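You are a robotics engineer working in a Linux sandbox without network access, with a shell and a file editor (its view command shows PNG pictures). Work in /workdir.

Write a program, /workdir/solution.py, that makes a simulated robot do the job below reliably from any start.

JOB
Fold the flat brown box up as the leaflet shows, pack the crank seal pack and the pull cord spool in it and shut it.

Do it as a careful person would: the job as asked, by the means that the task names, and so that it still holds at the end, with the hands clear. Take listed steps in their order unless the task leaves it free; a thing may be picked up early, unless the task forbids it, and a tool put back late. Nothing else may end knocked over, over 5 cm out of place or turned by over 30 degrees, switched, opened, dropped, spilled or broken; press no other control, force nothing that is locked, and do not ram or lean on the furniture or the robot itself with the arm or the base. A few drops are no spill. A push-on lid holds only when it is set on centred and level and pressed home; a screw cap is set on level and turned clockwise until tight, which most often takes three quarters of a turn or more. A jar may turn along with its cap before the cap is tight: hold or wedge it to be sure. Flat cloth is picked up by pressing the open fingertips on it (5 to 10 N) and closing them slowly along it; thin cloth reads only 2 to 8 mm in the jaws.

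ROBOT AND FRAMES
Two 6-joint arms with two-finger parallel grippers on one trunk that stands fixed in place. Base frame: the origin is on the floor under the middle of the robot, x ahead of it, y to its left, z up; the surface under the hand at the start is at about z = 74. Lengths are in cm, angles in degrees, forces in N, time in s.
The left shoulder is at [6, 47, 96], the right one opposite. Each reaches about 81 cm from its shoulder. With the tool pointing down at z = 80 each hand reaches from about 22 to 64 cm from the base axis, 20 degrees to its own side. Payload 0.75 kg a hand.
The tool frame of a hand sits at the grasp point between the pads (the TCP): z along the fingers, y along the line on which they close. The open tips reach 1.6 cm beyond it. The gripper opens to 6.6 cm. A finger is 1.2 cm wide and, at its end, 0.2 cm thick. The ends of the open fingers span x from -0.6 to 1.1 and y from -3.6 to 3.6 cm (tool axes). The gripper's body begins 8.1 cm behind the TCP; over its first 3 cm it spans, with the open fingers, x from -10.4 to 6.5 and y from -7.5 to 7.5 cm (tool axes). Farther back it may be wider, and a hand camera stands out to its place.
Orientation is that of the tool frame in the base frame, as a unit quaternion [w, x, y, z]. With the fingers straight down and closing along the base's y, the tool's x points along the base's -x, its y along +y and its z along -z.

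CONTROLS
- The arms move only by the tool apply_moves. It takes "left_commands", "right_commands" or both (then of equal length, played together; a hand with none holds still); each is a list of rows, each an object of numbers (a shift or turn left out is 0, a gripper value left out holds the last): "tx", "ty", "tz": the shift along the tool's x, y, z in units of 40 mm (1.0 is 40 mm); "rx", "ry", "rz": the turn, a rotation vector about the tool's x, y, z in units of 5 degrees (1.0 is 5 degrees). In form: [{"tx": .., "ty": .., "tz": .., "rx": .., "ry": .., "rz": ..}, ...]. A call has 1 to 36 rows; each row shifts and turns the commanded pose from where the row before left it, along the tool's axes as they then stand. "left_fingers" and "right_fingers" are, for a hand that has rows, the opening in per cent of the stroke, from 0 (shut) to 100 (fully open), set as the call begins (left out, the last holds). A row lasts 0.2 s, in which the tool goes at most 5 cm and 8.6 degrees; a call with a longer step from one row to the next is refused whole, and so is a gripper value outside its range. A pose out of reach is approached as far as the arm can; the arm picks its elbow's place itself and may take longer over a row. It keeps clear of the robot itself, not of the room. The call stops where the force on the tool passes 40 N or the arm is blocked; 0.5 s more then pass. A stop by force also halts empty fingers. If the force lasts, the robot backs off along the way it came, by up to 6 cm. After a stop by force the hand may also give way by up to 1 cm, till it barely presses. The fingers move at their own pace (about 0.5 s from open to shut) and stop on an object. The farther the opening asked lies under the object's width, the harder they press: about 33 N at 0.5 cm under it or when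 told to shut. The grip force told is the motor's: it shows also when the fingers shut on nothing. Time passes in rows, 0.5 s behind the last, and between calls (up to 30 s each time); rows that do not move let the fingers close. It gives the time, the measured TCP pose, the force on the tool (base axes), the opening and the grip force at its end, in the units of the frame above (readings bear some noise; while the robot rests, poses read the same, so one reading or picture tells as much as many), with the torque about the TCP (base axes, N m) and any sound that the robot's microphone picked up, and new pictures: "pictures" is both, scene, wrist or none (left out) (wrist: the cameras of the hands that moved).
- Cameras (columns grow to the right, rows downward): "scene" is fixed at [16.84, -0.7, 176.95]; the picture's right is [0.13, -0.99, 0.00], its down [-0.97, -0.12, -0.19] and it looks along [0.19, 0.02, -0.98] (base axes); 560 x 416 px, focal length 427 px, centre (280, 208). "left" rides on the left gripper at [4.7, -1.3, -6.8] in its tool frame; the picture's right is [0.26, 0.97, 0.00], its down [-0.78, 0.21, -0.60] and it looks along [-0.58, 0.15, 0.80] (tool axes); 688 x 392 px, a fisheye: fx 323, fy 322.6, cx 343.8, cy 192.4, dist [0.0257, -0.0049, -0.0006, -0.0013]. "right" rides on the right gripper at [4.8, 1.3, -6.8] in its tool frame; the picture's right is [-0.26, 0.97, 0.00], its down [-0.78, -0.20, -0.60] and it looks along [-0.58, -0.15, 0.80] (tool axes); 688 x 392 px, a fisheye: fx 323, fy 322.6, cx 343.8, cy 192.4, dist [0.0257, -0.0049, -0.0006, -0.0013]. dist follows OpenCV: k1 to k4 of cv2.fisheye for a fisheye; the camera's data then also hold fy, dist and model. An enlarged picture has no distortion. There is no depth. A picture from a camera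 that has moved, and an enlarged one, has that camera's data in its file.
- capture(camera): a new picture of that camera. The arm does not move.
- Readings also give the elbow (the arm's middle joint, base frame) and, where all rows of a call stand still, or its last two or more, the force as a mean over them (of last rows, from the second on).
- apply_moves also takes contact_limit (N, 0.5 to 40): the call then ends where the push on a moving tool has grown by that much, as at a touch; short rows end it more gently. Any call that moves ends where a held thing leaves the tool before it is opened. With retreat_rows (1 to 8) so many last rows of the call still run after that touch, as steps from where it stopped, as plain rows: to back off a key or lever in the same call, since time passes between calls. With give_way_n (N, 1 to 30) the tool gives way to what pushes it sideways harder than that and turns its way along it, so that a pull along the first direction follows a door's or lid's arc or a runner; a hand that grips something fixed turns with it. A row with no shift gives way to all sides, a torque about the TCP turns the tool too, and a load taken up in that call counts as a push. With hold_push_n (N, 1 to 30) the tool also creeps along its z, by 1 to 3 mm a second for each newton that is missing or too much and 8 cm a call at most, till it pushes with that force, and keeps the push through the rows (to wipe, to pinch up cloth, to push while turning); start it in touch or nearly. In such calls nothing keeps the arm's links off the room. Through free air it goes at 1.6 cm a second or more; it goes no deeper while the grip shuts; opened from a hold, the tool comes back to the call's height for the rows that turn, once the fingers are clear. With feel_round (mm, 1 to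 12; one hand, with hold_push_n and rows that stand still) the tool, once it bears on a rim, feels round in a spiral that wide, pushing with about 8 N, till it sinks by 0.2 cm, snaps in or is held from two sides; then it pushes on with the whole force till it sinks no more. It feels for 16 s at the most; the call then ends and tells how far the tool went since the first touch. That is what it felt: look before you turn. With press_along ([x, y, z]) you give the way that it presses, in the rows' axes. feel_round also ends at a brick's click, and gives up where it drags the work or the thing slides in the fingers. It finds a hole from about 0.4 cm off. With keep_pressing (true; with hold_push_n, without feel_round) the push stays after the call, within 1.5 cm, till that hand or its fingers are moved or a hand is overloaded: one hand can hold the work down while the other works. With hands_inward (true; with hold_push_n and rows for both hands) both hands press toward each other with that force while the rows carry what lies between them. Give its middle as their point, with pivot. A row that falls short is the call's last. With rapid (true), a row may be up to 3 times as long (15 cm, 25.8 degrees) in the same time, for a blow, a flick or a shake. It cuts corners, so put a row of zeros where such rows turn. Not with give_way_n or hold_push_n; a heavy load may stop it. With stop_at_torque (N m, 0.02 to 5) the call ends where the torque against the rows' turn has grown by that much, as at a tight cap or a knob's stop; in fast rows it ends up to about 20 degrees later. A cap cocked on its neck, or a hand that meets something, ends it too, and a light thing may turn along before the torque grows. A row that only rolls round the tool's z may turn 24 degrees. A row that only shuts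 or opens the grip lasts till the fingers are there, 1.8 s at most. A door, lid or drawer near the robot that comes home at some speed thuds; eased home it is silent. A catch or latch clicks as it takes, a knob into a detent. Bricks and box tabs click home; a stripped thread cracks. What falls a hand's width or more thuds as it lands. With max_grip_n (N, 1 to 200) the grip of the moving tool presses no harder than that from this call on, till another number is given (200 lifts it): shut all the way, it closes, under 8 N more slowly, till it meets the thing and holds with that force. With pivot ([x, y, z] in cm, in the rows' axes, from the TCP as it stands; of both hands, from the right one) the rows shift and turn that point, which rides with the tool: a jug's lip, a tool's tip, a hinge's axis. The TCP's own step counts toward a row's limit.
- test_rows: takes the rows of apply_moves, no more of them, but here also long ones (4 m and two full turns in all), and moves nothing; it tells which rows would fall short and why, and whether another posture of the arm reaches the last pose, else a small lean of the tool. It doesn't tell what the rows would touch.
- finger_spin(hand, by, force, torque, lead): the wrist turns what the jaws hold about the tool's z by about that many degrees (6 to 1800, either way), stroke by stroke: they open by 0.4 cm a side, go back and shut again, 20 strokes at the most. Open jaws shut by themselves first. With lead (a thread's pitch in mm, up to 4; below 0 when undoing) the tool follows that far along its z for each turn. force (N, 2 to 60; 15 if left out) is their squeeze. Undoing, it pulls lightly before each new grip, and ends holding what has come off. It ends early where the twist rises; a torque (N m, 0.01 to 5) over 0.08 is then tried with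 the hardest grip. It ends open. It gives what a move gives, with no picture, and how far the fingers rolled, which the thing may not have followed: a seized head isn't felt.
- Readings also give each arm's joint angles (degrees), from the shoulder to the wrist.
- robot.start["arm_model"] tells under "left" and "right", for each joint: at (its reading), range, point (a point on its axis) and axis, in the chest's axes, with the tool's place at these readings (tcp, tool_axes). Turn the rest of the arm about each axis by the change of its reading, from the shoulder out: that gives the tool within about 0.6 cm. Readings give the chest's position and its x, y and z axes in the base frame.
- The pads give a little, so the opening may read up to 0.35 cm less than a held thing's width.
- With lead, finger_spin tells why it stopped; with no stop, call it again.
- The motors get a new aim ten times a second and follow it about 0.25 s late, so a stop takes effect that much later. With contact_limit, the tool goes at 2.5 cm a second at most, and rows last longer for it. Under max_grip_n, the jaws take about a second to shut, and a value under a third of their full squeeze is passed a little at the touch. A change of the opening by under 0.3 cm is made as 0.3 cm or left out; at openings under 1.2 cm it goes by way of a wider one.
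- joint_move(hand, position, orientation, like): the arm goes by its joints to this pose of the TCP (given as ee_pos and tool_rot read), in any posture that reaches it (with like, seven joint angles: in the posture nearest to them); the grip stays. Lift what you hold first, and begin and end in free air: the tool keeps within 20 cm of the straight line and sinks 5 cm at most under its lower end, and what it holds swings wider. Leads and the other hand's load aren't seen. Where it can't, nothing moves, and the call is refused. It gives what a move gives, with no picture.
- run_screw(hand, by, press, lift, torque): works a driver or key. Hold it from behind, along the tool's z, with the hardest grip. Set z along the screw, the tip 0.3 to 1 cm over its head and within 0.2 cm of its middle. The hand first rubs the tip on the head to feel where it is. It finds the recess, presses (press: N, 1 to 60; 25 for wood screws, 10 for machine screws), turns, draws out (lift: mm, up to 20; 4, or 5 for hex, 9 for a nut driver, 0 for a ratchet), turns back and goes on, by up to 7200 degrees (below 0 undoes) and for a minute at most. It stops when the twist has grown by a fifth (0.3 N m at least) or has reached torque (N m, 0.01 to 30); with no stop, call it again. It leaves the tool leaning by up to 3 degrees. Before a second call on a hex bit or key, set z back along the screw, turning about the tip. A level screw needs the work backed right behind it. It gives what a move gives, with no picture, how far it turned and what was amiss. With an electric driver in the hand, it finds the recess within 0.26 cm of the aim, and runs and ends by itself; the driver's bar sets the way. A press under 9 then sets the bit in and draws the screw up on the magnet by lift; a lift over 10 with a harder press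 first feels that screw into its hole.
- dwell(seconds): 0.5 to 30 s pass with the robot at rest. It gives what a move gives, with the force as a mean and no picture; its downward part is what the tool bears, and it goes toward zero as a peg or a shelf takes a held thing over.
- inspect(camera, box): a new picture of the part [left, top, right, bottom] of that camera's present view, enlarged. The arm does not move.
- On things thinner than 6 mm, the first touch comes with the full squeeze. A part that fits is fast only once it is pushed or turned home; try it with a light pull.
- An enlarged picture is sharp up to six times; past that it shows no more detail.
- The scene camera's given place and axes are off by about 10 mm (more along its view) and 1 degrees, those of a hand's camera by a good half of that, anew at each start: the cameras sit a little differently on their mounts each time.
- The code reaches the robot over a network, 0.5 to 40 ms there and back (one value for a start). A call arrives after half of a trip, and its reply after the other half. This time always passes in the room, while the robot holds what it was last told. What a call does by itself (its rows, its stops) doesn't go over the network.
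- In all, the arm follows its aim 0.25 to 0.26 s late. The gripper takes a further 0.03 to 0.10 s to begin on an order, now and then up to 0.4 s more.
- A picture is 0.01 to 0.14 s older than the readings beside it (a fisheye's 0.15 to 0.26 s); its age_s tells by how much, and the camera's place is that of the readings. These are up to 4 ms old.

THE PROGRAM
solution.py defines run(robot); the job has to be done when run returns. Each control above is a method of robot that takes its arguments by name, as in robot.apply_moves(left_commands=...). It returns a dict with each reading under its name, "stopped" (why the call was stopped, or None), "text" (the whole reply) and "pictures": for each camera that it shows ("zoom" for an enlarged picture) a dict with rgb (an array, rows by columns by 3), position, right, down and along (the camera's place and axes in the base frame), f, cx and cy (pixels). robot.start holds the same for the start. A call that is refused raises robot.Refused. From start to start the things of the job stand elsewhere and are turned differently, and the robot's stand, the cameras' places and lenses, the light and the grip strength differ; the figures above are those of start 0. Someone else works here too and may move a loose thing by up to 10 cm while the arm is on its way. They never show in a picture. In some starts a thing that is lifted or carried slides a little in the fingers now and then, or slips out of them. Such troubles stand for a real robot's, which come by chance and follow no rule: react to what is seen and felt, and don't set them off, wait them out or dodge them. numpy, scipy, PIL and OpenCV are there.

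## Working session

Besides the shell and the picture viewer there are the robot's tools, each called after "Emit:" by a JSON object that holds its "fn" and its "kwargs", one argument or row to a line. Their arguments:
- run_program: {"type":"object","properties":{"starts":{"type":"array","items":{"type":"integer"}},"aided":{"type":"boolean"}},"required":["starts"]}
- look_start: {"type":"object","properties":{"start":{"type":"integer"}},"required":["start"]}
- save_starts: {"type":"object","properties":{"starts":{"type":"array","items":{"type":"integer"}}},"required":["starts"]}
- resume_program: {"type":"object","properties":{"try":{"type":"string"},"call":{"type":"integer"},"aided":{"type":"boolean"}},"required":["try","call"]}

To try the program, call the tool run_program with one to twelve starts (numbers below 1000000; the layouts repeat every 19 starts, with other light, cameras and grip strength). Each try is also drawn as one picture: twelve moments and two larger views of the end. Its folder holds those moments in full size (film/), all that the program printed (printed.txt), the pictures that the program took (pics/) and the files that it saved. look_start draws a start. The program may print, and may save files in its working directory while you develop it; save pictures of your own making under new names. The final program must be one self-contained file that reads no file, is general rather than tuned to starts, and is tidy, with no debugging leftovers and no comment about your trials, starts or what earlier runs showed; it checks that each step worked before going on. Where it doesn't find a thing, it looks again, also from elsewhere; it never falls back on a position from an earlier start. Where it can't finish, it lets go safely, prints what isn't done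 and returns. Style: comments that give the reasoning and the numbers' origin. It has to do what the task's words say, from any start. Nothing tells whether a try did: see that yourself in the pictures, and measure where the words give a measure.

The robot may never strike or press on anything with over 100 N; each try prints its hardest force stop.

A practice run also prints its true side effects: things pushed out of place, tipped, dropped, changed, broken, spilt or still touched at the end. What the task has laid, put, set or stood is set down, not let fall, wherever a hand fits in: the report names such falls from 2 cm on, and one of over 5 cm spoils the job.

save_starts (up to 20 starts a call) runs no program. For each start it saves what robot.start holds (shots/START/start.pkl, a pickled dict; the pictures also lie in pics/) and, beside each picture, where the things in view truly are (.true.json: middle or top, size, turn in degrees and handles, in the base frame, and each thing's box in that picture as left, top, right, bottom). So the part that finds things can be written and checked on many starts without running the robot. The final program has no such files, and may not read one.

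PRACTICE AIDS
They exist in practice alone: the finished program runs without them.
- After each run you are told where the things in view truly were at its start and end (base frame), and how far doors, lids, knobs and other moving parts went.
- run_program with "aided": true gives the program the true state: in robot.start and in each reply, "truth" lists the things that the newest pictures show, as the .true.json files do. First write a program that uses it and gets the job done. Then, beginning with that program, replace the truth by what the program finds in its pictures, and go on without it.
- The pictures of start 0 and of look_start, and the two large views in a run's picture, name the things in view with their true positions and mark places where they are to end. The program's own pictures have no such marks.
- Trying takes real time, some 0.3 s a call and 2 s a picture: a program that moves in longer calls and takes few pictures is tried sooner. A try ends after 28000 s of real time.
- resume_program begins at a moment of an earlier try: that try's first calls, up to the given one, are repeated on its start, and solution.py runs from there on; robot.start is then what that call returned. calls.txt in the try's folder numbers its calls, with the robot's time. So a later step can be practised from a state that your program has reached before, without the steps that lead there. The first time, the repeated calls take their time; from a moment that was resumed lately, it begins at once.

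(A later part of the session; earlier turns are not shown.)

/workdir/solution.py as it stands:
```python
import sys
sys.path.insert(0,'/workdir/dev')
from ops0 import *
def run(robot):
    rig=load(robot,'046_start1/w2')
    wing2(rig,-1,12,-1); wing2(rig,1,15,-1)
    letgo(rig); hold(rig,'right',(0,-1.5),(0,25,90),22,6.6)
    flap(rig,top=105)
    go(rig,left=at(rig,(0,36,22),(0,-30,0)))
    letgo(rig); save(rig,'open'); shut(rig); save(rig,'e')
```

```bash
cd /workdir && cat src/d_card.py src/e_scene.py src/e_room.py
```

```text
from c_cam import *  #dev


# ---------------------------------------------------------------- the box

# The box frame has its origin on the table under the middle of the bottom panel, with v along
# the blank toward the lid and u across it. Outlines (cm) are measured on the flat blank.
CARD = 0.3
HALF_U, HALF_V, WALL = 8.65, 7.65, 5.8
LID_HALF, LID_LENGTH = 8.2, 14.31


def both_halves(half):
    return half + [(-u, v) for u, v in reversed(half)]


def make_panels():
    """name: (parent, point on its crease, crease axis for folding up, outline)."""
    to_front, to_back = (-1, 0, 0), (1, 0, 0)
    panels = {
        "bottom": (None, (0, 0), to_back, both_halves([(8.65, -7.65), (8.65, 7.65)])),
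        "front": ("bottom", (0, -7.65), to_front, both_halves([(8.8, -13.47), (8.8, -7.65)])),
        "top": ("front", (0, -13.47), to_front, both_halves([(8.33, -14.15), (8.36, -13.47)])),
        "inner": ("top", (0, -14.15), to_front, both_halves(
            [(3.0, -19.77), (3.25, -20.07), (6.3, -20.07), (6.52, -19.77), (8.05, -19.77), (8.33, -14.15)])),
        "back": ("bottom", (0, 7.65), to_back, both_halves([(8.63, 7.65), (8.63, 13.44)])),
        "lid": ("back", (0, 13.44), to_back, both_halves([(8.2, 13.44), (8.2, 27.75)])),
        "flap": ("lid", (0, 27.75), to_back, both_halves([(7.7, 27.75), (6.5, 32.67)])),
    }
    side = [(8.65, -7.36), (14.42, -7.36), (14.42, 7.36), (8.65, 7.36)]
    ear = [(8.97, 7.32), (14.22, 7.32), (14.22, 11.31), (13.2, 13.31), (8.97, 13.31)]
    wing = [(8.2, 14.15), (9.15, 14.35), (10.0, 14.9), (11.1, 16.03), (12.12, 17.6), (13.12, 19.57),
            (13.12, 25.1), (8.2, 27.07)]
    for s, mark in ((1, "+"), (-1, "-")):
        def flip(outline, t=1):
            return [(s * u, t * v) for u, v in outline][::s * t]
        panels["side" + mark] = ("bottom", (s * 8.65, 0), (0, -s, 0), flip(side))
        panels["front ear" + mark] = ("side" + mark, (0, -7.32), to_front, flip(ear, -1))
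        panels["back ear" + mark] = ("side" + mark, (0, 7.32), to_back, flip(ear))
        panels["wing" + mark] = ("lid", (s * 8.2, 0), (0, -s, 0), flip(wing))
    return panels


PANELS = make_panels()
CREASES = list(PANELS)[1:]
SLOTS = [[(s * 4.765 + a * 1.835, -6.98 + b * 0.24) for a, b in ((-1, -1), (-1, 1), (1, 1), (1, -1))]
         for s in (1, -1)]


def fold(angles):
    """Pose of each panel in the box frame; a panel's flat (u, v, height over mid-card) is its own frame."""
    poses = {"bottom": (vec(0, 0, CARD / 2), np.eye(3))}
    for name in CREASES:
        parent, (u, v), axis, _ = PANELS[name]
        R = rot_x(axis[0] * angles[name]) if axis[0] else rot_y(axis[1] * angles[name])
        poses[name] = compose(poses[parent], (vec(u, v, 0) - R @ vec(u, v, 0), R))
    return poses


def on_panel(angles, name, u, v, height=0.0):
    p, R = fold(angles)[name]
    return p + R @ vec(u, v, height)


def edge_samples():
    """Points along every panel's outline and the slots: panel number, place, direction."""
    rows = []
    for i, (name, panel) in enumerate(PANELS.items()):
        for outline in [panel[3]] + (SLOTS if name == "bottom" else []):
            for a, b in zip(vec(outline), np.roll(vec(outline), -1, 0)):
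                length = norm(b - a)
                if length > 0.9:
                    for t in np.linspace(0.25, length - 0.25, max(2, int(length / 0.6))):
                        rows.append(np.r_[i, a + (b - a) * t / length, 0, (b - a) / length, 0])
    rows = np.array(rows)
    return rows[:, 0].astype(int), rows[:, 1:4], rows[:, 4:7]


EDGE_PANEL, EDGE_POINT, EDGE_ALONG = edge_samples()


def stacked(angles):
    poses = list(fold(angles).values())
    return np.array([p for p, _ in poses]), np.array([R for _, R in poses])


def inside(outline, points):
    a = vec(outline)
    b = np.roll(a, -1, 0)
    x, y = points[:, :1], points[:, 1:2]
    crosses = (a[:, 1] > y) != (b[:, 1] > y)
    at = a[:, 0] + (y - a[:, 1]) * (b[:, 0] - a[:, 0]) / (b[:, 1] - a[:, 1] + 1e-12)
    return (crosses & (x < at)).sum(1) % 2 == 1


def card_hits(angles, eye, points):
    """For rays from the eye through the points: how far along (1 = at the point) each panel is met."""
    hits = np.full((len(points), len(PANELS)), np.inf)
    for i, ((name, (p, R)), panel) in enumerate(zip(fold(angles).items(), PANELS.values())):
        o, d = (eye - p) @ R, (points - eye) @ R
        t = -o[2] / np.where(np.abs(d[:, 2]) < 1e-9, 1e-9, d[:, 2])
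        at = o[:2] + t[:, None] * d[:, :2]
        met = (t > 0) & inside(panel[3], at)
        if name == "bottom":
            met &= ~(inside(SLOTS[0], at) | inside(SLOTS[1], at))
        hits[met, i] = t[met]
    return hits


def silhouette(picture, pose, angles, reach):
    """Match the model's outline against the table in a picture (pose: camera in the box frame).

    Returns the matched points (panel number, place on it), their pixels and normals, and the
    panel numbers of all the points that should have shown.
    """
    shifts, turns = stacked(angles)
    R = turns[EDGE_PANEL]
    along = np.einsum("nij,nj->ni", R, EDGE_ALONG)
    face = R[:, :, 2]
    outward = np.cross(along, face)
    middle = shifts[EDGE_PANEL] + np.einsum("nij,nj->ni", R, EDGE_POINT)
    # Of the card's two faces, the one whose edge lies farther out makes the outline.
    beyond = np.cross(along, middle - pose[0])
    beyond *= np.sign((beyond * outward).sum(1))[:, None] / np.linalg.norm(beyond, axis=1)[:, None]
    height = np.sign((beyond * face).sum(1)) * CARD / 2
    points = middle + height[:, None] * face
    x, n = picture.across(points, along, beyond, pose)
    rows, columns = picture.light.shape
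    shows = (np.isinf(card_hits(angles, pose[0], points + 0.2 * beyond)).all(1)
             & ((points - pose[0]) @ pose[1][:, 2] > 1)
             & (x > 3).all(1) & (x < (columns - 4, rows - 4)).all(1))
    good, seen = picture.card_edges(x[shows], n[shows], reach)
    local = EDGE_POINT + height[:, None] * (0, 0, 1)
    return EDGE_PANEL[shows][good], local[shows][good], seen[good], n[shows][good], EDGE_PANEL[shows]


def table_map(views, cell=0.5):
    """The table from above, x from 0 to 80 and y from -60 to 80: +1 card, -1 table, 0 anything else."""
    x, y = np.meshgrid(np.arange(0, 80, cell), np.arange(-60, 80, cell), indexing="ij")
    points = np.stack([x, y, np.full_like(x, TABLE + CARD)], -1)
    votes = np.zeros_like(x)
    for picture, pose in views:
        pixels = picture.project(points, pose)
        warmth = picture.sample(picture.warmth, pixels, 0)
        lit = (picture.sample(picture.light, pixels, 0) > 110) & ((points - pose[0]) @ pose[1][:, 2] > 1)
        votes += lit * ((warmth > 0.11) * 1.0 - (warmth < -0.04))
    return np.clip(votes, -1, 1).astype(np.float32)


def find_blank(views, cell=0.5):
    """Best match of the flat blank's shape anywhere on the table: score (up to 1) and (x, y, yaw)."""
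    half = int(38 / cell)
    seen = cv2.copyMakeBorder(table_map(views, cell), half, half, half, half, cv2.BORDER_CONSTANT, value=0)
    best = (-1, None)
    for yaw in range(-180, 180, 3):
        shape = np.zeros((2 * half + 1,) * 2, np.uint8)
        for panel in PANELS.values():
            outline = vec(panel[3]) @ rot_z(yaw)[:2, :2].T / cell + half
            cv2.fillPoly(shape, [np.int32(np.round(outline[:, ::-1] * 16))], 1, shift=4)
        # Card just inside the outline and table just outside it count alike, so that a plain
        # brown floor or wall scores nothing.
        ring = cv2.getStructuringElement(cv2.MORPH_ELLIPSE, (13, 13))
        outer, inner = cv2.dilate(shape, ring) - shape, shape - 0.8 * cv2.erode(shape, ring)
        pattern = (inner / inner.sum() - outer / outer.sum()).astype(np.float32) / 2
        _, score, _, (j, i) = cv2.minMaxLoc(cv2.matchTemplate(seen, pattern, cv2.TM_CCORR))
        if score > best[0]:
            best = (score, vec(i * cell, j * cell - 60, yaw))
    return best


def box_pose(place):
    return vec(place[0], place[1], TABLE), rot_z(place[2])
from d_card import *  #dev


# ---------------------------------------------------------------- what is known

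N_ERRORS = len(ERROR_SPREAD)
PART = {"left": slice(0, N_ERRORS), "right": slice(N_ERRORS, 2 * N_ERRORS),
        "scene": slice(2 * N_ERRORS, 2 * N_ERRORS + 6)}
PLACE = slice(2 * N_ERRORS + 6, 2 * N_ERRORS + 9)
ANGLES = slice(PLACE.stop, PLACE.stop + len(CREASES))
# What the error model leaves unexplained in a single picture (cm, degrees): play in the joints.
PICTURE_SPREAD = vec(0.08, 0.08, 0.08, 0.2, 0.2, 0.2)


class View:
    """A picture, the camera that took it and, for a hand's camera, the arm's angles then."""

    def __init__(self, camera, data, arm=None):
        self.camera, self.picture, self.arm = camera, Picture(data), arm
        self.q = arm.q.copy() if arm else None
        self.slack = np.zeros(6)

    def world_pose(self, state):
        errors = state[PART[self.camera]]
        return self.arm.camera_pose(self.q, errors) if self.arm else nudge(self.picture.pose, errors)

    def box_pose(self, state):
        return compose(invert(box_pose(state[PLACE])), self.world_pose(state))


class Scene:
    """A Kalman filter over the errors of arms and cameras, the box's place and its creases."""

    def __init__(self, arms):
        self.arms = arms
        self.state = np.zeros(ANGLES.stop)
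        self.cov = np.diag(np.r_[ERROR_SPREAD, ERROR_SPREAD, 1, 1, 1.5, 1, 1, 1, 3, 3, 4,
                                 [0.2] * len(CREASES)] ** 2)
        self.adopt(self.state)

    def adopt(self, state):
        self.state = state
        for hand, arm in self.arms.items():
            arm.errors = state[PART[hand]]

    @property
    def place(self):
        return self.state[PLACE]

    @property
    def angles(self):
        return dict(zip(CREASES, self.state[ANGLES]))

    def doubt(self, crease):
        i = ANGLES.start + CREASES.index(crease)
        return self.cov[i, i] ** 0.5

    def expect(self, crease, angle, spread):
        """Forget what was known of a crease: it has been moved to about this angle."""
        i = ANGLES.start + CREASES.index(crease)
        self.state[i], self.cov[i], self.cov[:, i] = angle, 0, 0
        self.cov[i, i] = spread ** 2

    def unsettle(self, shift, turn, place=None):
        """The box may have slid and turned by about this much (from `place`, if given)."""
        if place is not None:
            self.state[PLACE] = place
        self.cov[PLACE, PLACE] += np.diag(vec(shift, shift, turn) ** 2)

    def learn_mount(self, view):
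        found = fit_mount(view.picture, view.arm)
        if found is None:
            return False
        seen, information = found
        rows = np.eye(len(self.state))[PART[view.camera]][6:12]
        # The finger's measured shape is itself good to about 0.3 mm and 0.2 degrees.
        noise = np.linalg.inv(information + 1e-3 * np.eye(6)) + np.diag(vec(0.03, 0.03, 0.05, 0.2, 0.2, 0.2) ** 2)
        gain = self.cov @ rows.T @ np.linalg.inv(rows @ self.cov @ rows.T + noise)
        self.adopt(self.state + gain @ (seen - rows @ self.state))
        self.cov = self.cov - gain @ rows @ self.cov
        return True

    def evidence(self, view, state, matches, scale):
        """One picture's normal equations on the state, with its own slack eliminated."""
        panel, local, seen, normals, _ = matches
        base = view.box_pose(state)

        def residuals(y):
            shifts, turns = stacked(dict(zip(CREASES, y[6:])))
            points = shifts[panel] + np.einsum("nij,nj->ni", turns[panel], local)
            return ((view.picture.project(points, nudge(base, y[:6])) - seen) * normals).sum(1)

        r, J = jacobian(residuals, np.r_[view.slack, state[ANGLES]])
        H, g = robust_step(r, J, scale)
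        chain = np.zeros((len(H), len(state)))
        chain[6:, ANGLES] = np.eye(len(CREASES))
        for i in np.r_[PART[view.camera], PLACE]:
            p, R = view.box_pose(state + 1e-3 * (np.arange(len(state)) == i))
            chain[:6, i] = np.r_[p - base[0], rotvec(R @ base[1].T)] / 1e-3
        own = np.diag(1 / PICTURE_SPREAD ** 2)
        inverse, pull, link = np.linalg.inv(H[:6, :6] + own), g[:6] + own @ view.slack, H[:6] @ chain
        return (chain.T @ H @ chain - link.T @ inverse @ link, chain.T @ g - link.T @ inverse @ pull,
                lambda step: view.slack - inverse @ (pull + link @ step), r)

    def fit(self, views, reaches, first=None):
        """Fit the state to the pictures without adopting it.

        Returns the state, its covariance, and per panel how many outline points fit within a
        pixel or so and how many should have shown.
        """
        prior = np.linalg.inv(self.cov)
        state = (self.state if first is None else first).copy()
        for view in views:
            view.slack = np.zeros(6)
        for reach in reaches:
            angles = dict(zip(CREASES, state[ANGLES]))
            matches = [silhouette(v.picture, nudge(v.box_pose(state), v.slack), angles, reach) for v in views]
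            for _ in range(2):
                parts = [self.evidence(v, state, m, max(0.5, reach / 5)) for v, m in zip(views, matches)]
                H = prior + sum(p[0] for p in parts)
                step = -np.linalg.solve(H, prior @ (state - self.state) + sum(p[1] for p in parts))
                state = state + step
                for view, part in zip(views, parts):
                    view.slack = part[2](step)
        fitting = sum(np.bincount(m[0][np.abs(p[3]) < 1.2], minlength=len(PANELS)) for m, p in zip(matches, parts))
        due = sum(np.bincount(m[4], minlength=len(PANELS)) for m in matches)
        return state, np.linalg.inv(H), fitting, due

    def update(self, views, reaches=(20, 12, 7, 4, 2.5), firsts=(None,), least=25):
        """Adopt the best fit from these first guesses, if at least `least` points bear it out."""
        state, cov, fitting, due = max((self.fit(views, reaches, f) for f in firsts), key=lambda f: f[2].sum())
        self.fitting, self.due = dict(zip(PANELS, fitting)), dict(zip(PANELS, due))
        if fitting.sum() < least:
            return False
        self.adopt(state)
        self.cov = cov
        return True
from e_scene import *  #dev


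# ---------------------------------------------------------------- keeping clear

def finger_points(opening, depths):
    """Points on the four long edges of both fingers, so far behind their ends (tool frame)."""
    d = vec(depths)[:, None]
    x = np.hstack([-0.08 - 0.353 * d, 0.9 + 0.208 * d])
    y = opening / 2 + np.hstack([0.096 * d, 0.256 + 0.41 * d])
    return np.array([(x[k, i], s * y[k, j], 1.6 - d[k, 0])
                     for k in range(len(d)) for i in (0, 1) for j in (0, 1) for s in (1, -1)])


def hand_balls(side, opening):
    """Balls (x, y, z, radius in the tool frame) that cover a hand behind its fingers' blades."""
    balls = [(x, s * (opening / 2 + 1.5), z, 1.3) for s in (1, -1) for x in (-1.3, 0, 1.5) for z in (-5, -7)]
    balls += [(x, y, -9.1, 1.3) for x in (-0.8, 0.8) for y in np.linspace(-6.5, 6.5, 7)]
    balls += [(5.3, -1.3 * side, -8.3, 1.2), (3.2, -1.3 * side, -9, 1.0)]
    balls += [(-1.2, 0, -12, 3.2), (-5.2, 0, -13, 2.0), (-8.7, 0, -12.3, 3.0), (0, 0, -16.3, 4.2), (0, 0, -20, 3.6)]
    return vec(balls)


def arm_balls(arm, q, opening, blades=True):
    """The hand and forearm at motor angles q as balls in the base frame."""
    elbow, wrist, R = arm.chain(q + arm.offsets(q))
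    balls = hand_balls(arm.side, opening)
    if blades:
        points = finger_points(opening, np.arange(0, 5.7, 0.7))
        balls = np.vstack([balls, np.c_[points, np.zeros(len(points))]])
    balls[:, :3] = wrist + R[:, 2] * HAND + balls[:, :3] @ R.T
    t = np.linspace(0.15, 1, 7)[:, None]
    return np.vstack([balls, np.c_[wrist + t * (elbow - wrist), np.full(7, 3.4)]])


def outline_planes(outline):
    hull = cv2.convexHull(np.float32(outline))[:, 0].astype(float)
    along = np.roll(hull, -1, 0) - hull
    normals = np.c_[along[:, 1], -along[:, 0]] / np.linalg.norm(along, axis=1)[:, None]
    return normals, (normals * hull).sum(1)


PANEL_PLANES = {name: outline_planes(panel[3]) for name, panel in PANELS.items()}


def card_gaps(points, angles):
    """Distance of points (box frame) from each panel's card."""
    gaps = {}
    for name, (p, R) in fold(angles).items():
        local = (points - p) @ R
        normals, offsets = PANEL_PLANES[name]
        beyond = np.maximum((local[:, :2] @ normals.T - offsets).max(1), 0)
        gaps[name] = np.hypot(beyond, np.maximum(np.abs(local[:, 2]) - CARD / 2, 0))
    return gaps


def ball_gap(a, b):
    return (cdist(a[:, :3], b[:, :3]) - a[:, 3:] - b[:, 3]).min()


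def plate_gap(balls):
    """The robot refuses to bring a hand within x < 17.8 and z < 83.4, where its own deck is."""
    dx, dz = balls[:, 0] - 17.9, balls[:, 2] - 83.5
    return (np.where((dx > 0) | (dz > 0), np.hypot(np.maximum(dx, 0), np.maximum(dz, 0)), np.maximum(dx, dz))
            - balls[:, 3]).min()


class Room:
    """What stands on the table besides the box."""

    def __init__(self):
        self.things = {}      # name: balls that cover it
        self.leaflet = None   # pose (x along its lower edge, y up its face), width, height

    def gaps(self, balls):
        """Clearance of each ball from the robot's deck, the leaflet and the loose things."""
        # The robot refuses to bring a hand within x < 17.8 and z < 83.4, where its own deck is.
        dx, dz = balls[..., 0] - 17.9, balls[..., 2] - 83.5
        gap = np.where((dx > 0) | (dz > 0), np.hypot(np.maximum(dx, 0), np.maximum(dz, 0)), np.maximum(dx, dz))
        if self.leaflet is not None:
            (p, R), width, height = self.leaflet
            local = (balls[..., :3] - p) @ R
            gap = np.minimum(gap, np.linalg.norm(local - np.clip(local, (0, 0, -20), (width, height, 0)), axis=-1))
        for cover in self.things.values():
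            for ball in cover:
                gap = np.minimum(gap, np.linalg.norm(balls[..., :3] - ball[:3], axis=-1) - ball[3])
        return gap - balls[..., 3]


def attitude(lean_u, lean_v, roll):
    """Fingers down, turned by `roll` about the upright, then leant so that they point toward +u and +v.

    At roll 0 the jaws close along v and the hand's camera is on the -u side.
    """
    return rot((lean_v, -lean_u, 0)) @ rot_z(roll) @ DOWN
```

```bash
cd /workdir && cat src/f_rig.py src/dev.py dev/lay.py dev/dry.py dev/last.sh; cat runs/007_start1/solution.py
```

```text
from e_room import *  #dev


# ---------------------------------------------------------------- moving

class Rig:
    """Both arms, moved by true poses, and the cameras."""

    def __init__(self, robot):
        self.robot, self.reply = robot, robot.start
        self.arms = {hand: Arm(hand, robot.start) for hand in HANDS}
        self.scene, self.room = Scene(self.arms), Room()

    def take(self, reply):
        self.reply = reply
        for arm in self.arms.values():
            arm.read(reply)

    def play(self, paths, fingers=None, wait=0, free=False, **options):
        """Run paths of motor angles (hand: list) together; False if the robot cut them short.

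        fingers gives openings in cm; wait adds rows at rest; free says that nothing is touched
        on the way, so that the joints' lag can be learned from it.
        """
        count = max(max(len(path) for path in paths.values()) + wait, 1)
        paths = {hand: list(path) + [path[-1] if path else (self.arms[hand].goal, self.arms[hand].push)] * (count - len(path))
                 for hand, path in paths.items()}
        for hand, width in (fingers or {}).items():
            options[hand + "_fingers"] = float(np.clip(100 * width / 6.6, 0, 100))
        for i in range(0, count, 36):
            before = {hand: self.arms[hand].q for hand in paths}
            rows = {hand + "_commands": self.arms[hand].rows(path[i:i + 36]) for hand, path in paths.items()}
            self.take(self.robot.apply_moves(**rows, **options))
            trace(self, paths)  #dev
            if self.reply["stopped"] or "out of reach" in self.reply["text"]:
                for hand in paths:
                    self.arms[hand].resync()
                return False
        if free:
            for hand in paths:
                self.arms[hand].learn_lag(self.arms[hand].q - before[hand])
        return True

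    def path(self, hand, stations, speed=2.5, turn=7.0):
        """A path through stations (true pose, push), in straight lines at `speed` cm a row."""
        arm = self.arms[hand]
        path = [(arm.goal, arm.push)]
        for pose, push in stations:
            q, before = path[-1]
            leg = arm.straight(q, pose, speed, turn)
            leg += leg[-1:] * (int(norm(push - before) / 3) + 1 - len(leg))
            path += [(q, before + (push - before) * (i + 1) / len(leg)) for i, q in enumerate(leg)]
        return path[1:]

    def move(self, speed=2.5, turn=7.0, left=None, right=None, **options):
        given = {"left": left, "right": right}
        return self.play({h: self.path(h, p, speed, turn) for h, p in given.items() if p is not None}, **options)

    def clearance(self, hand, angles, opening):
        """For each set of motor angles, how far the arm stays from everything (cm)."""
        arm, other = self.arms[hand], self.arms[OTHER[hand]]
        balls = np.array([arm_balls(arm, q, opening) for q in angles])
        flat = balls.reshape(-1, 4)
        p, R = box_pose(self.scene.place)
        theirs = arm_balls(other, other.goal, other.opening)
        gaps = [*card_gaps((flat[:, :3] - p) @ R, self.scene.angles).values(), flat[:, 2] - TABLE,
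                (cdist(flat[:, :3], theirs[:, :3]) - theirs[:, 3]).min(1) - 0.5]
        gap = np.minimum(np.min(gaps, 0) - flat[:, 3], self.room.gaps(flat) + 1)
        return gap.reshape(len(balls), -1).min(1)

    def route(self, hand, q1, opening):
        """Joint sweeps from where the hand is to q1 that keep 2.5 cm clear, or as near that as can be."""
        arm = self.arms[hand]
        q0 = arm.goal

        def raised(q, back, up):
            p, R = arm.true_pose(q)
            return arm.motor_angles((p - back * R[:, 2] + vec(0, 0, up), R), q)

        def slack(vias):
            path = [q for a, b in zip([q0] + vias, vias + [q1]) for q, _ in arm.sweep(a, b, 2.5, 10)]
            tips = np.array([arm.fk(q)[0] for q in path])
            # Near its two ends the way may be as tight as they are.
            wanted = np.min([np.minimum(2.5, gap - 0.3 + 0.2 * np.linalg.norm(tips - arm.fk(q)[0], axis=1))
                             for q, gap in zip((q0, q1), ends)], 0)
            return (self.clearance(hand, path, opening) - wanted).min()

        ends = self.clearance(hand, (q0, q1), opening)
        rises = ((0, 0), (6, 0), (0, 7), (6, 7), (4, 14))
        lists = [[raised(q, *rise) for q, rise in ((q0, a), (q1, b)) if any(rise)]
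                 for a in rises for b in rises]
        lists = sorted((v for v in lists if all(q is not None for q in v)), key=len)
        middle = (q0 + q1) / 2
        detours = [raised(middle, 0, 12), raised(middle, 10, 15), arm.rest]
        lists += [v[:1] + [q] + v[1:] for q in detours if q is not None for v in lists if len(v) != 1]
        best = (-np.inf, None)
        for vias in lists:
            best = max(best, (slack(vias), vias), key=lambda b: b[0])
            if best[0] >= 0:
                break
        if best[0] < -1.5:
            raise Trouble(f"no free way for the {hand} hand")
        return [row for a, b in zip([q0] + best[1], best[1] + [q1]) for row in arm.sweep(a, b)]

    def travel(self, hand, pose, opening):
        """Bring a hand through free air to a true pose."""
        arm = self.arms[hand]
        q = arm.motor_angles(pose)
        if q is None:
            raise Trouble(f"the {hand} hand cannot reach {np.round(pose[0], 1)}")
        if not self.play({hand: self.route(hand, q, opening)}, {hand: opening}, free=True):
            raise Trouble(f"the {hand} hand was stopped on its way")

    def views(self, *cameras):
        return [View(c, self.robot.capture(camera=c)["pictures"][c], self.arms.get(c)) for c in cameras]

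    def to_world(self, pose):
        return compose(box_pose(self.scene.place), pose)

    def tip(self, hand):
        """Where the middle of the fingertips truly is, in the box frame."""
        p, R = compose(invert(box_pose(self.scene.place)), self.arms[hand].true_pose())
        return p + R @ TIP
import numpy as np,pickle,json,builtins,cv2,os
np.set_printoptions(precision=2,suppress=True,linewidth=220)
def log(*a):
    with open('log.txt','a') as f: print(*a,file=f)
builtins.log=log
def trace(rig,paths):
    from f_rig import compose,invert,box_pose,TIP
    r=rig.reply; ex=[l[:260] for l in r['text'].split('\n') if not l.startswith(('left_','right_','time_s','chest','left joints','right joints','stops so'))and l.strip()]
    s='#%d t%.1f'%(rig.robot._n if isinstance(rig.robot._n,int) else 0,r['time_s'])
    for h in paths:
        a=rig.arms[h]; B=invert(box_pose(rig.scene.place)); p,R=compose(B,a.true_pose(a.goal)); g=p+R@TIP
        s+=f' {h[0].upper()}{g} e{rig.tip(h)-g} F{np.round(B[1]@a.force).astype(int)} o{a.opening:.1f}'
    log(s,*ex)
    with open('dyn.jsonl','a') as f:
        for h,a in rig.arms.items():
            print(json.dumps(dict(n=rig.robot._n,t=r['time_s'],h=h,moved=h in paths,aim=list(a.ik(a.command,a.q) if a.ik(a.command,a.q) is not None else a.aim),goal=list(a.goal),q=list(a.q),F=list(a.force),T=r[h+'_wrist_torque'],stopped=r['stopped'])),file=f)
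builtins.trace=trace
def overlay(scene,v,name=None):
    from f_rig import stacked,EDGE_PANEL,EDGE_POINT,nudge,silhouette
    pose=nudge(v.box_pose(scene.state),v.slack); sh,tu=stacked(scene.angles)
    P=sh[EDGE_PANEL]+np.einsum('nij,nj->ni',tu[EDGE_PANEL],EDGE_POINT); im=(255*(v.picture.rgb/255).clip(0,1)**.75).astype('u1')
    for x in v.picture.project(P,pose):
        if np.abs(x).max()<2000: cv2.circle(im,tuple(np.int32(np.round(x))),0,(255,0,0),-1)
    for x in silhouette(v.picture,pose,scene.angles,2)[2]: cv2.circle(im,tuple(np.int32(np.round(x))),0,(0,255,0),-1)
    if name: os.makedirs('ov',exist_ok=True); cv2.imwrite('ov/'+name+'.png',im[...,::-1])
    return im
builtins.overlay=overlay
def truth(rig,label=''):
    T={t['name'][15:] if t['name'].startswith('flat') else t['name']:t for t in rig.truth} if getattr(rig,'truth',None) else {}
    b=T.get('',None)
    log('TRUTH',label,(b['centre'],b['yaw'],b['tilt']) if b else None,{k.replace('right ','+').replace('left ','-'):t['now'] for k,t in T.items() if 'now' in t and abs(t['now'])>.5})
def snap(rig,label='',p=None,w=22):
    from f_rig import box_pose
    c=rig.scenecam; p=np.array(p if p is not None else (0,0,3),float); p=box_pose(rig.scene.place)[0]+box_pose(rig.scene.place)[1]@p
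    d=p-c['position']; z=d@c['along']; x,y=c['cx']+c['f']*(d@c['right'])/z, c['cy']+c['f']*(d@c['down'])/z
    w=min(w*c['f']/z,279); x=np.clip(x,w,560-w); y=np.clip(y,w*.74,416-w*.74)
    r=rig.robot.inspect(camera='scene',box=[int(x-w),int(y-w*.74),int(x+w),int(y+w*.74)]); rig.truth=r.get('truth'); truth(rig,label); return r
builtins.snap=snap; builtins.truth=truth
def save(rig,name):
    rb=rig.robot; rig.robot=None; rp=rig.reply; rig.reply={k:v for k,v in rp.items() if k!='pictures'}
    pickle.dump(rig,open(name+'.pkl','wb')); rig.robot=rb; rig.reply=rp; log('SAVED',name,'at call',rb._n)
builtins.save=save
def load(robot,path):
    rig=pickle.load(open('/workdir/runs/'+path+'.pkl','rb')); rig.robot=robot; rig.reply=robot.start; rig.scene.adopt(rig.scene.state)
    from f_rig import JOINT_BIAS
    for a in rig.arms.values():
        if not hasattr(a,'push'): a.push,a.pushed=np.zeros(3),a.goal.copy()
        if not hasattr(a,'bias'): a.bias,a.bias_count=JOINT_BIAS.copy(),np.ones(6)
        if not hasattr(a,'rest'): a.rest=a.ik((np.array([30,36*a.side,108.]),np.diag([-1.,1,-1])))
    from f_rig import Room
    if not hasattr(rig,'room'): rig.room=Room()
    return rig
builtins.load=load
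def tr(rig,label=''):
    rig.truth=rig.reply.get('truth'); truth(rig,label)
builtins.tr=tr
def at(rig,tip,att,off=None,F=(0,0,0)):
    from f_rig import attitude,TIP,vec,rot_z
    R=attitude(*att) if len(np.shape(att))==1 else att
    return rig.to_world((vec(tip)-R@(TIP if off is None else vec(off)),R)),rot_z(rig.scene.place[2])@vec(F)
builtins.at=at
def report(rig,hand,pose,op,angles=None,other=None):
    from f_rig import arm_balls,plate_gap,card_gaps,box_pose,ball_gap,TABLE
    a=rig.arms[hand]; q=a.motor_angles(pose)
    if q is None: return 'NO IK %s'%(a.ik(pose),),None
    b=arm_balls(a,q,op); B=box_pose(rig.scene.place); g=card_gaps((b[:,:3]-B[0])@B[1],angles or rig.scene.angles); body=b[:,3]>0
    gb={k:(v-b[:,3])[body].min() for k,v in g.items()}; gf={k:v[~body].min() for k,v in g.items()}
    k=min(gb,key=gb.get)
    s='q%s plate %.1f table %.1f body %s %.1f blades %s'%(np.round(q).astype(int),plate_gap(b),(b[body,2]-b[body,3]).min()-TABLE,k,gb[k],{k:round(float(v),2) for k,v in gf.items() if v<.5})
    if other is not None: s+=' other %.1f'%ball_gap(b,other)
    return s,b
builtins.report=report
def settruth(rig):
    from f_rig import PLACE
    b=[t for t in rig.reply['truth'] if t['name']=='flat brown box']
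    if b: rig.scene.state[PLACE]=[*b[0]['centre'][:2],b[0]['yaw']]
builtins.settruth=settruth
def go(rig,fingers=None,**st):
    P={}
    if len(st)==1:
        (h,s),=st.items(); return rig.travel(h,s[0],(fingers or {}).get(h,rig.arms[h].opening))
    for h,s in st.items():
        a=rig.arms[h]; q=a.motor_angles(s[0]); assert q is not None,(h,a.ik(s[0])); P[h]=a.sweep(a.goal,q)
    return rig.play(P,fingers=fingers,free=True)
builtins.go=go
def look(rig,*cams,name=None,shift=1,turn=2):
    rig.scene.unsettle(shift,turn); vs=rig.views(*cams); ok=rig.scene.update(vs); sc=rig.scene
    log('LOOK',ok,sc.place,{k:(round(float(v),1),round(float(sc.doubt(k)),1)) for k,v in sc.angles.items() if abs(v)>1},sum(sc.fitting.values()),sum(sc.due.values()))
    if name:
        for v in vs: overlay(sc,v,name+v.camera)
builtins.look=look
import json,glob,pickle,numpy as np
def truth(i):
    T={}
    for f in glob.glob(f'/workdir/shots/{i}/pics/*.true.json'):
        d=json.load(open(f)); d=d if isinstance(d,list) else d.get('things',d)
        for t in d: T[t['name']]=t
    return T
def start(i): return pickle.load(open(f'/workdir/shots/{i}/start.pkl','rb'))
if __name__=='__main__':
  for i in range(19):
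    T=truth(i); s=start(i)
    if i==0: print({k:v for k,v in T.items() if k in('leaflet','crank seal pack','pull cord spool')})
    f=lambda n:(T[n]['centre'],T[n].get('yaw')) if n in T else None
    print(i,f('flat brown box'),'L',f('leaflet'),T.get('leaflet',{}).get('size'),'P',f('crank seal pack'),'S',f('pull cord spool'),np.round(s['left_ee_pos']),np.round(s['right_ee_pos']),[k for k in T if not k.startswith(('flat','leaf','crank','pull'))])
"""dry run of solution.py: the arms follow perfectly, no pictures"""
import sys,runpy,builtins,os,numpy as np
sys.path.insert(0,'/workdir/src')
os.makedirs('/tmp/dry',exist_ok=True); os.chdir('/tmp/dry')
import dev,f_rig
from f_rig import *
class RB:
    start={'time_s':0,'text':'','stopped':None}; _n=0
    def apply_moves(s,**k): s._n+=1; s.k=k; return {'time_s':0,'text':'','stopped':None}
    k={}
    def dwell(s,**k): return {'time_s':0,'text':'','stopped':None}
def take(self,reply):
    self.reply=reply
    for h,a in self.arms.items():
        a.q=a.goal.copy(); a.read_pose=a.fk(a.q)
        if h+'_fingers' in self.robot.k: a.opening=self.robot.k[h+'_fingers']*.066
Rig.take=take; Arm.learn_lag=lambda *a:None
def tracer(rig,paths):
    from f_rig import arm_balls
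    n=len(next(iter(paths.values()))); worst=(99,);pl=99
    for i in range(n):
        B={h:arm_balls(a,paths[h][i][0] if h in paths else a.goal,a.opening) for h,a in rig.arms.items()}
        worst=min(worst,(ball_gap(B['left'],B['right']),)); pl=min(pl,*[plate_gap(b) for b in B.values()])
    if worst[0]<1.5 or pl<.5 or '-v' in sys.argv: print('#',rig.robot._n,n,'hands %.1f plate %.1f'%(worst[0],pl),{h:(rig.tip(h).round(1).tolist(),rig.arms[h].q.round().astype(int).tolist()) for h in paths})
builtins.trace=tracer
for n in 'snap tr save settruth look truth'.split(): setattr(builtins,n,lambda *a,**k:None)
builtins.log=print; builtins.DRY=True
runpy.run_path('/workdir/solution.py')['run'](RB())
print('dry ok')
d=$(ls -d /workdir/runs/* | tail -1); grep -B${1:-1} "TRUTH\|SAVED\|LOOK\|stopped" $d/log.txt | grep -v "^--" | sed "s/'//g; s/front /f/g; s/back /b/g; s/, 74.[12]//; s/[+-][fb]ear: 8[89].[0-9],\? \?//g" | sed "s/[+-][fb]ear: \(8[789]\|90\).[0-9],\? \?//g; s/[+-]side: \(8[89]\|90\).[0-9],\? \?//g; s/fwall: \(89\|90\).[0-9],\? \?//" | sed "s/inner wall: 9[0-9].[0-9],\? \?//; s/wall top: 8[0-9].[0-9],\? \?//" | cut -c1-${2:-220}; f=$(ls $d/pics 2>/dev/null | grep png | tail -1); [ -n "$f" ] && cp $d/pics/$f /workdir/pics/z.png
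import sys
sys.path.insert(0,'/workdir/src')
import dev
from f_rig import *
def run(robot):
    rig=Rig(robot); sc=rig.scene; rig.scenecam={k:v for k,v in robot.start['pictures']['scene'].items() if k!='rgb'}
    v=View('scene',robot.start['pictures']['scene']); s,x=find_blank([(v.picture,v.picture.pose)]); sc.state[PLACE]=x; log(s,x)
    for h in HANDS: log(sc.learn_mount(View(h,robot.start['pictures'][h],rig.arms[h])))
    log(sc.update([v],(12,7,4,2.5)),sc.place)
    prior=(sc.state.copy(),sc.cov.copy()); allv=[]
    cx=float(np.clip(sc.place[0],32,40)); cy=sc.place[1]+5
    # dx, dy (outward), z, lean toward +x, lean inward, roll
    for k,(dx,dy,z,lx,ly,ro) in enumerate([(-4,16,92,0,0,-60),(-2,13,86,25,35,-75),(0,13,85,-15,15,-10),(-2,14,84,20,0,-130),(-4,13,83,35,20,-30)]):
        P={}
        for h,a in rig.arms.items():
            s=a.side; R=rot((-s*ly,-lx,0))@rot_z(s*ro)@DOWN
            q=a.motor_angles((vec(cx+dx,cy+s*dy,z),R)); log(h,q)
            if q is not None: P[h]=a.sweep(a.goal,q)
        rig.play(P,free=True)
        vs=rig.views(*P); t=time.time(); ok=sc.update(vs,(40,30,20,12,7,4,2.5) if k<2 else (20,12,7,4,2.5)); allv+=vs
        log(ok,sc.place,sum(sc.fitting.values()),sum(sc.due.values()),time.time()-t,'\n',sc.state[:13],sc.state[13:26],[v.slack for v in vs])
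        for v in vs: overlay(sc,v,f'{k}{v.camera}')
    first=sc.state.copy(); sc.state,sc.cov=prior; sc.update(allv,(4,2.5),(first,))
    log(sc.place,'\n',sc.state[:13],sc.state[13:26],'\n',np.sqrt(np.diag(sc.cov)),'\n',np.array([v.slack for v in allv]),[a.lag for a in rig.arms.values()])
    save(rig,'cal')
```

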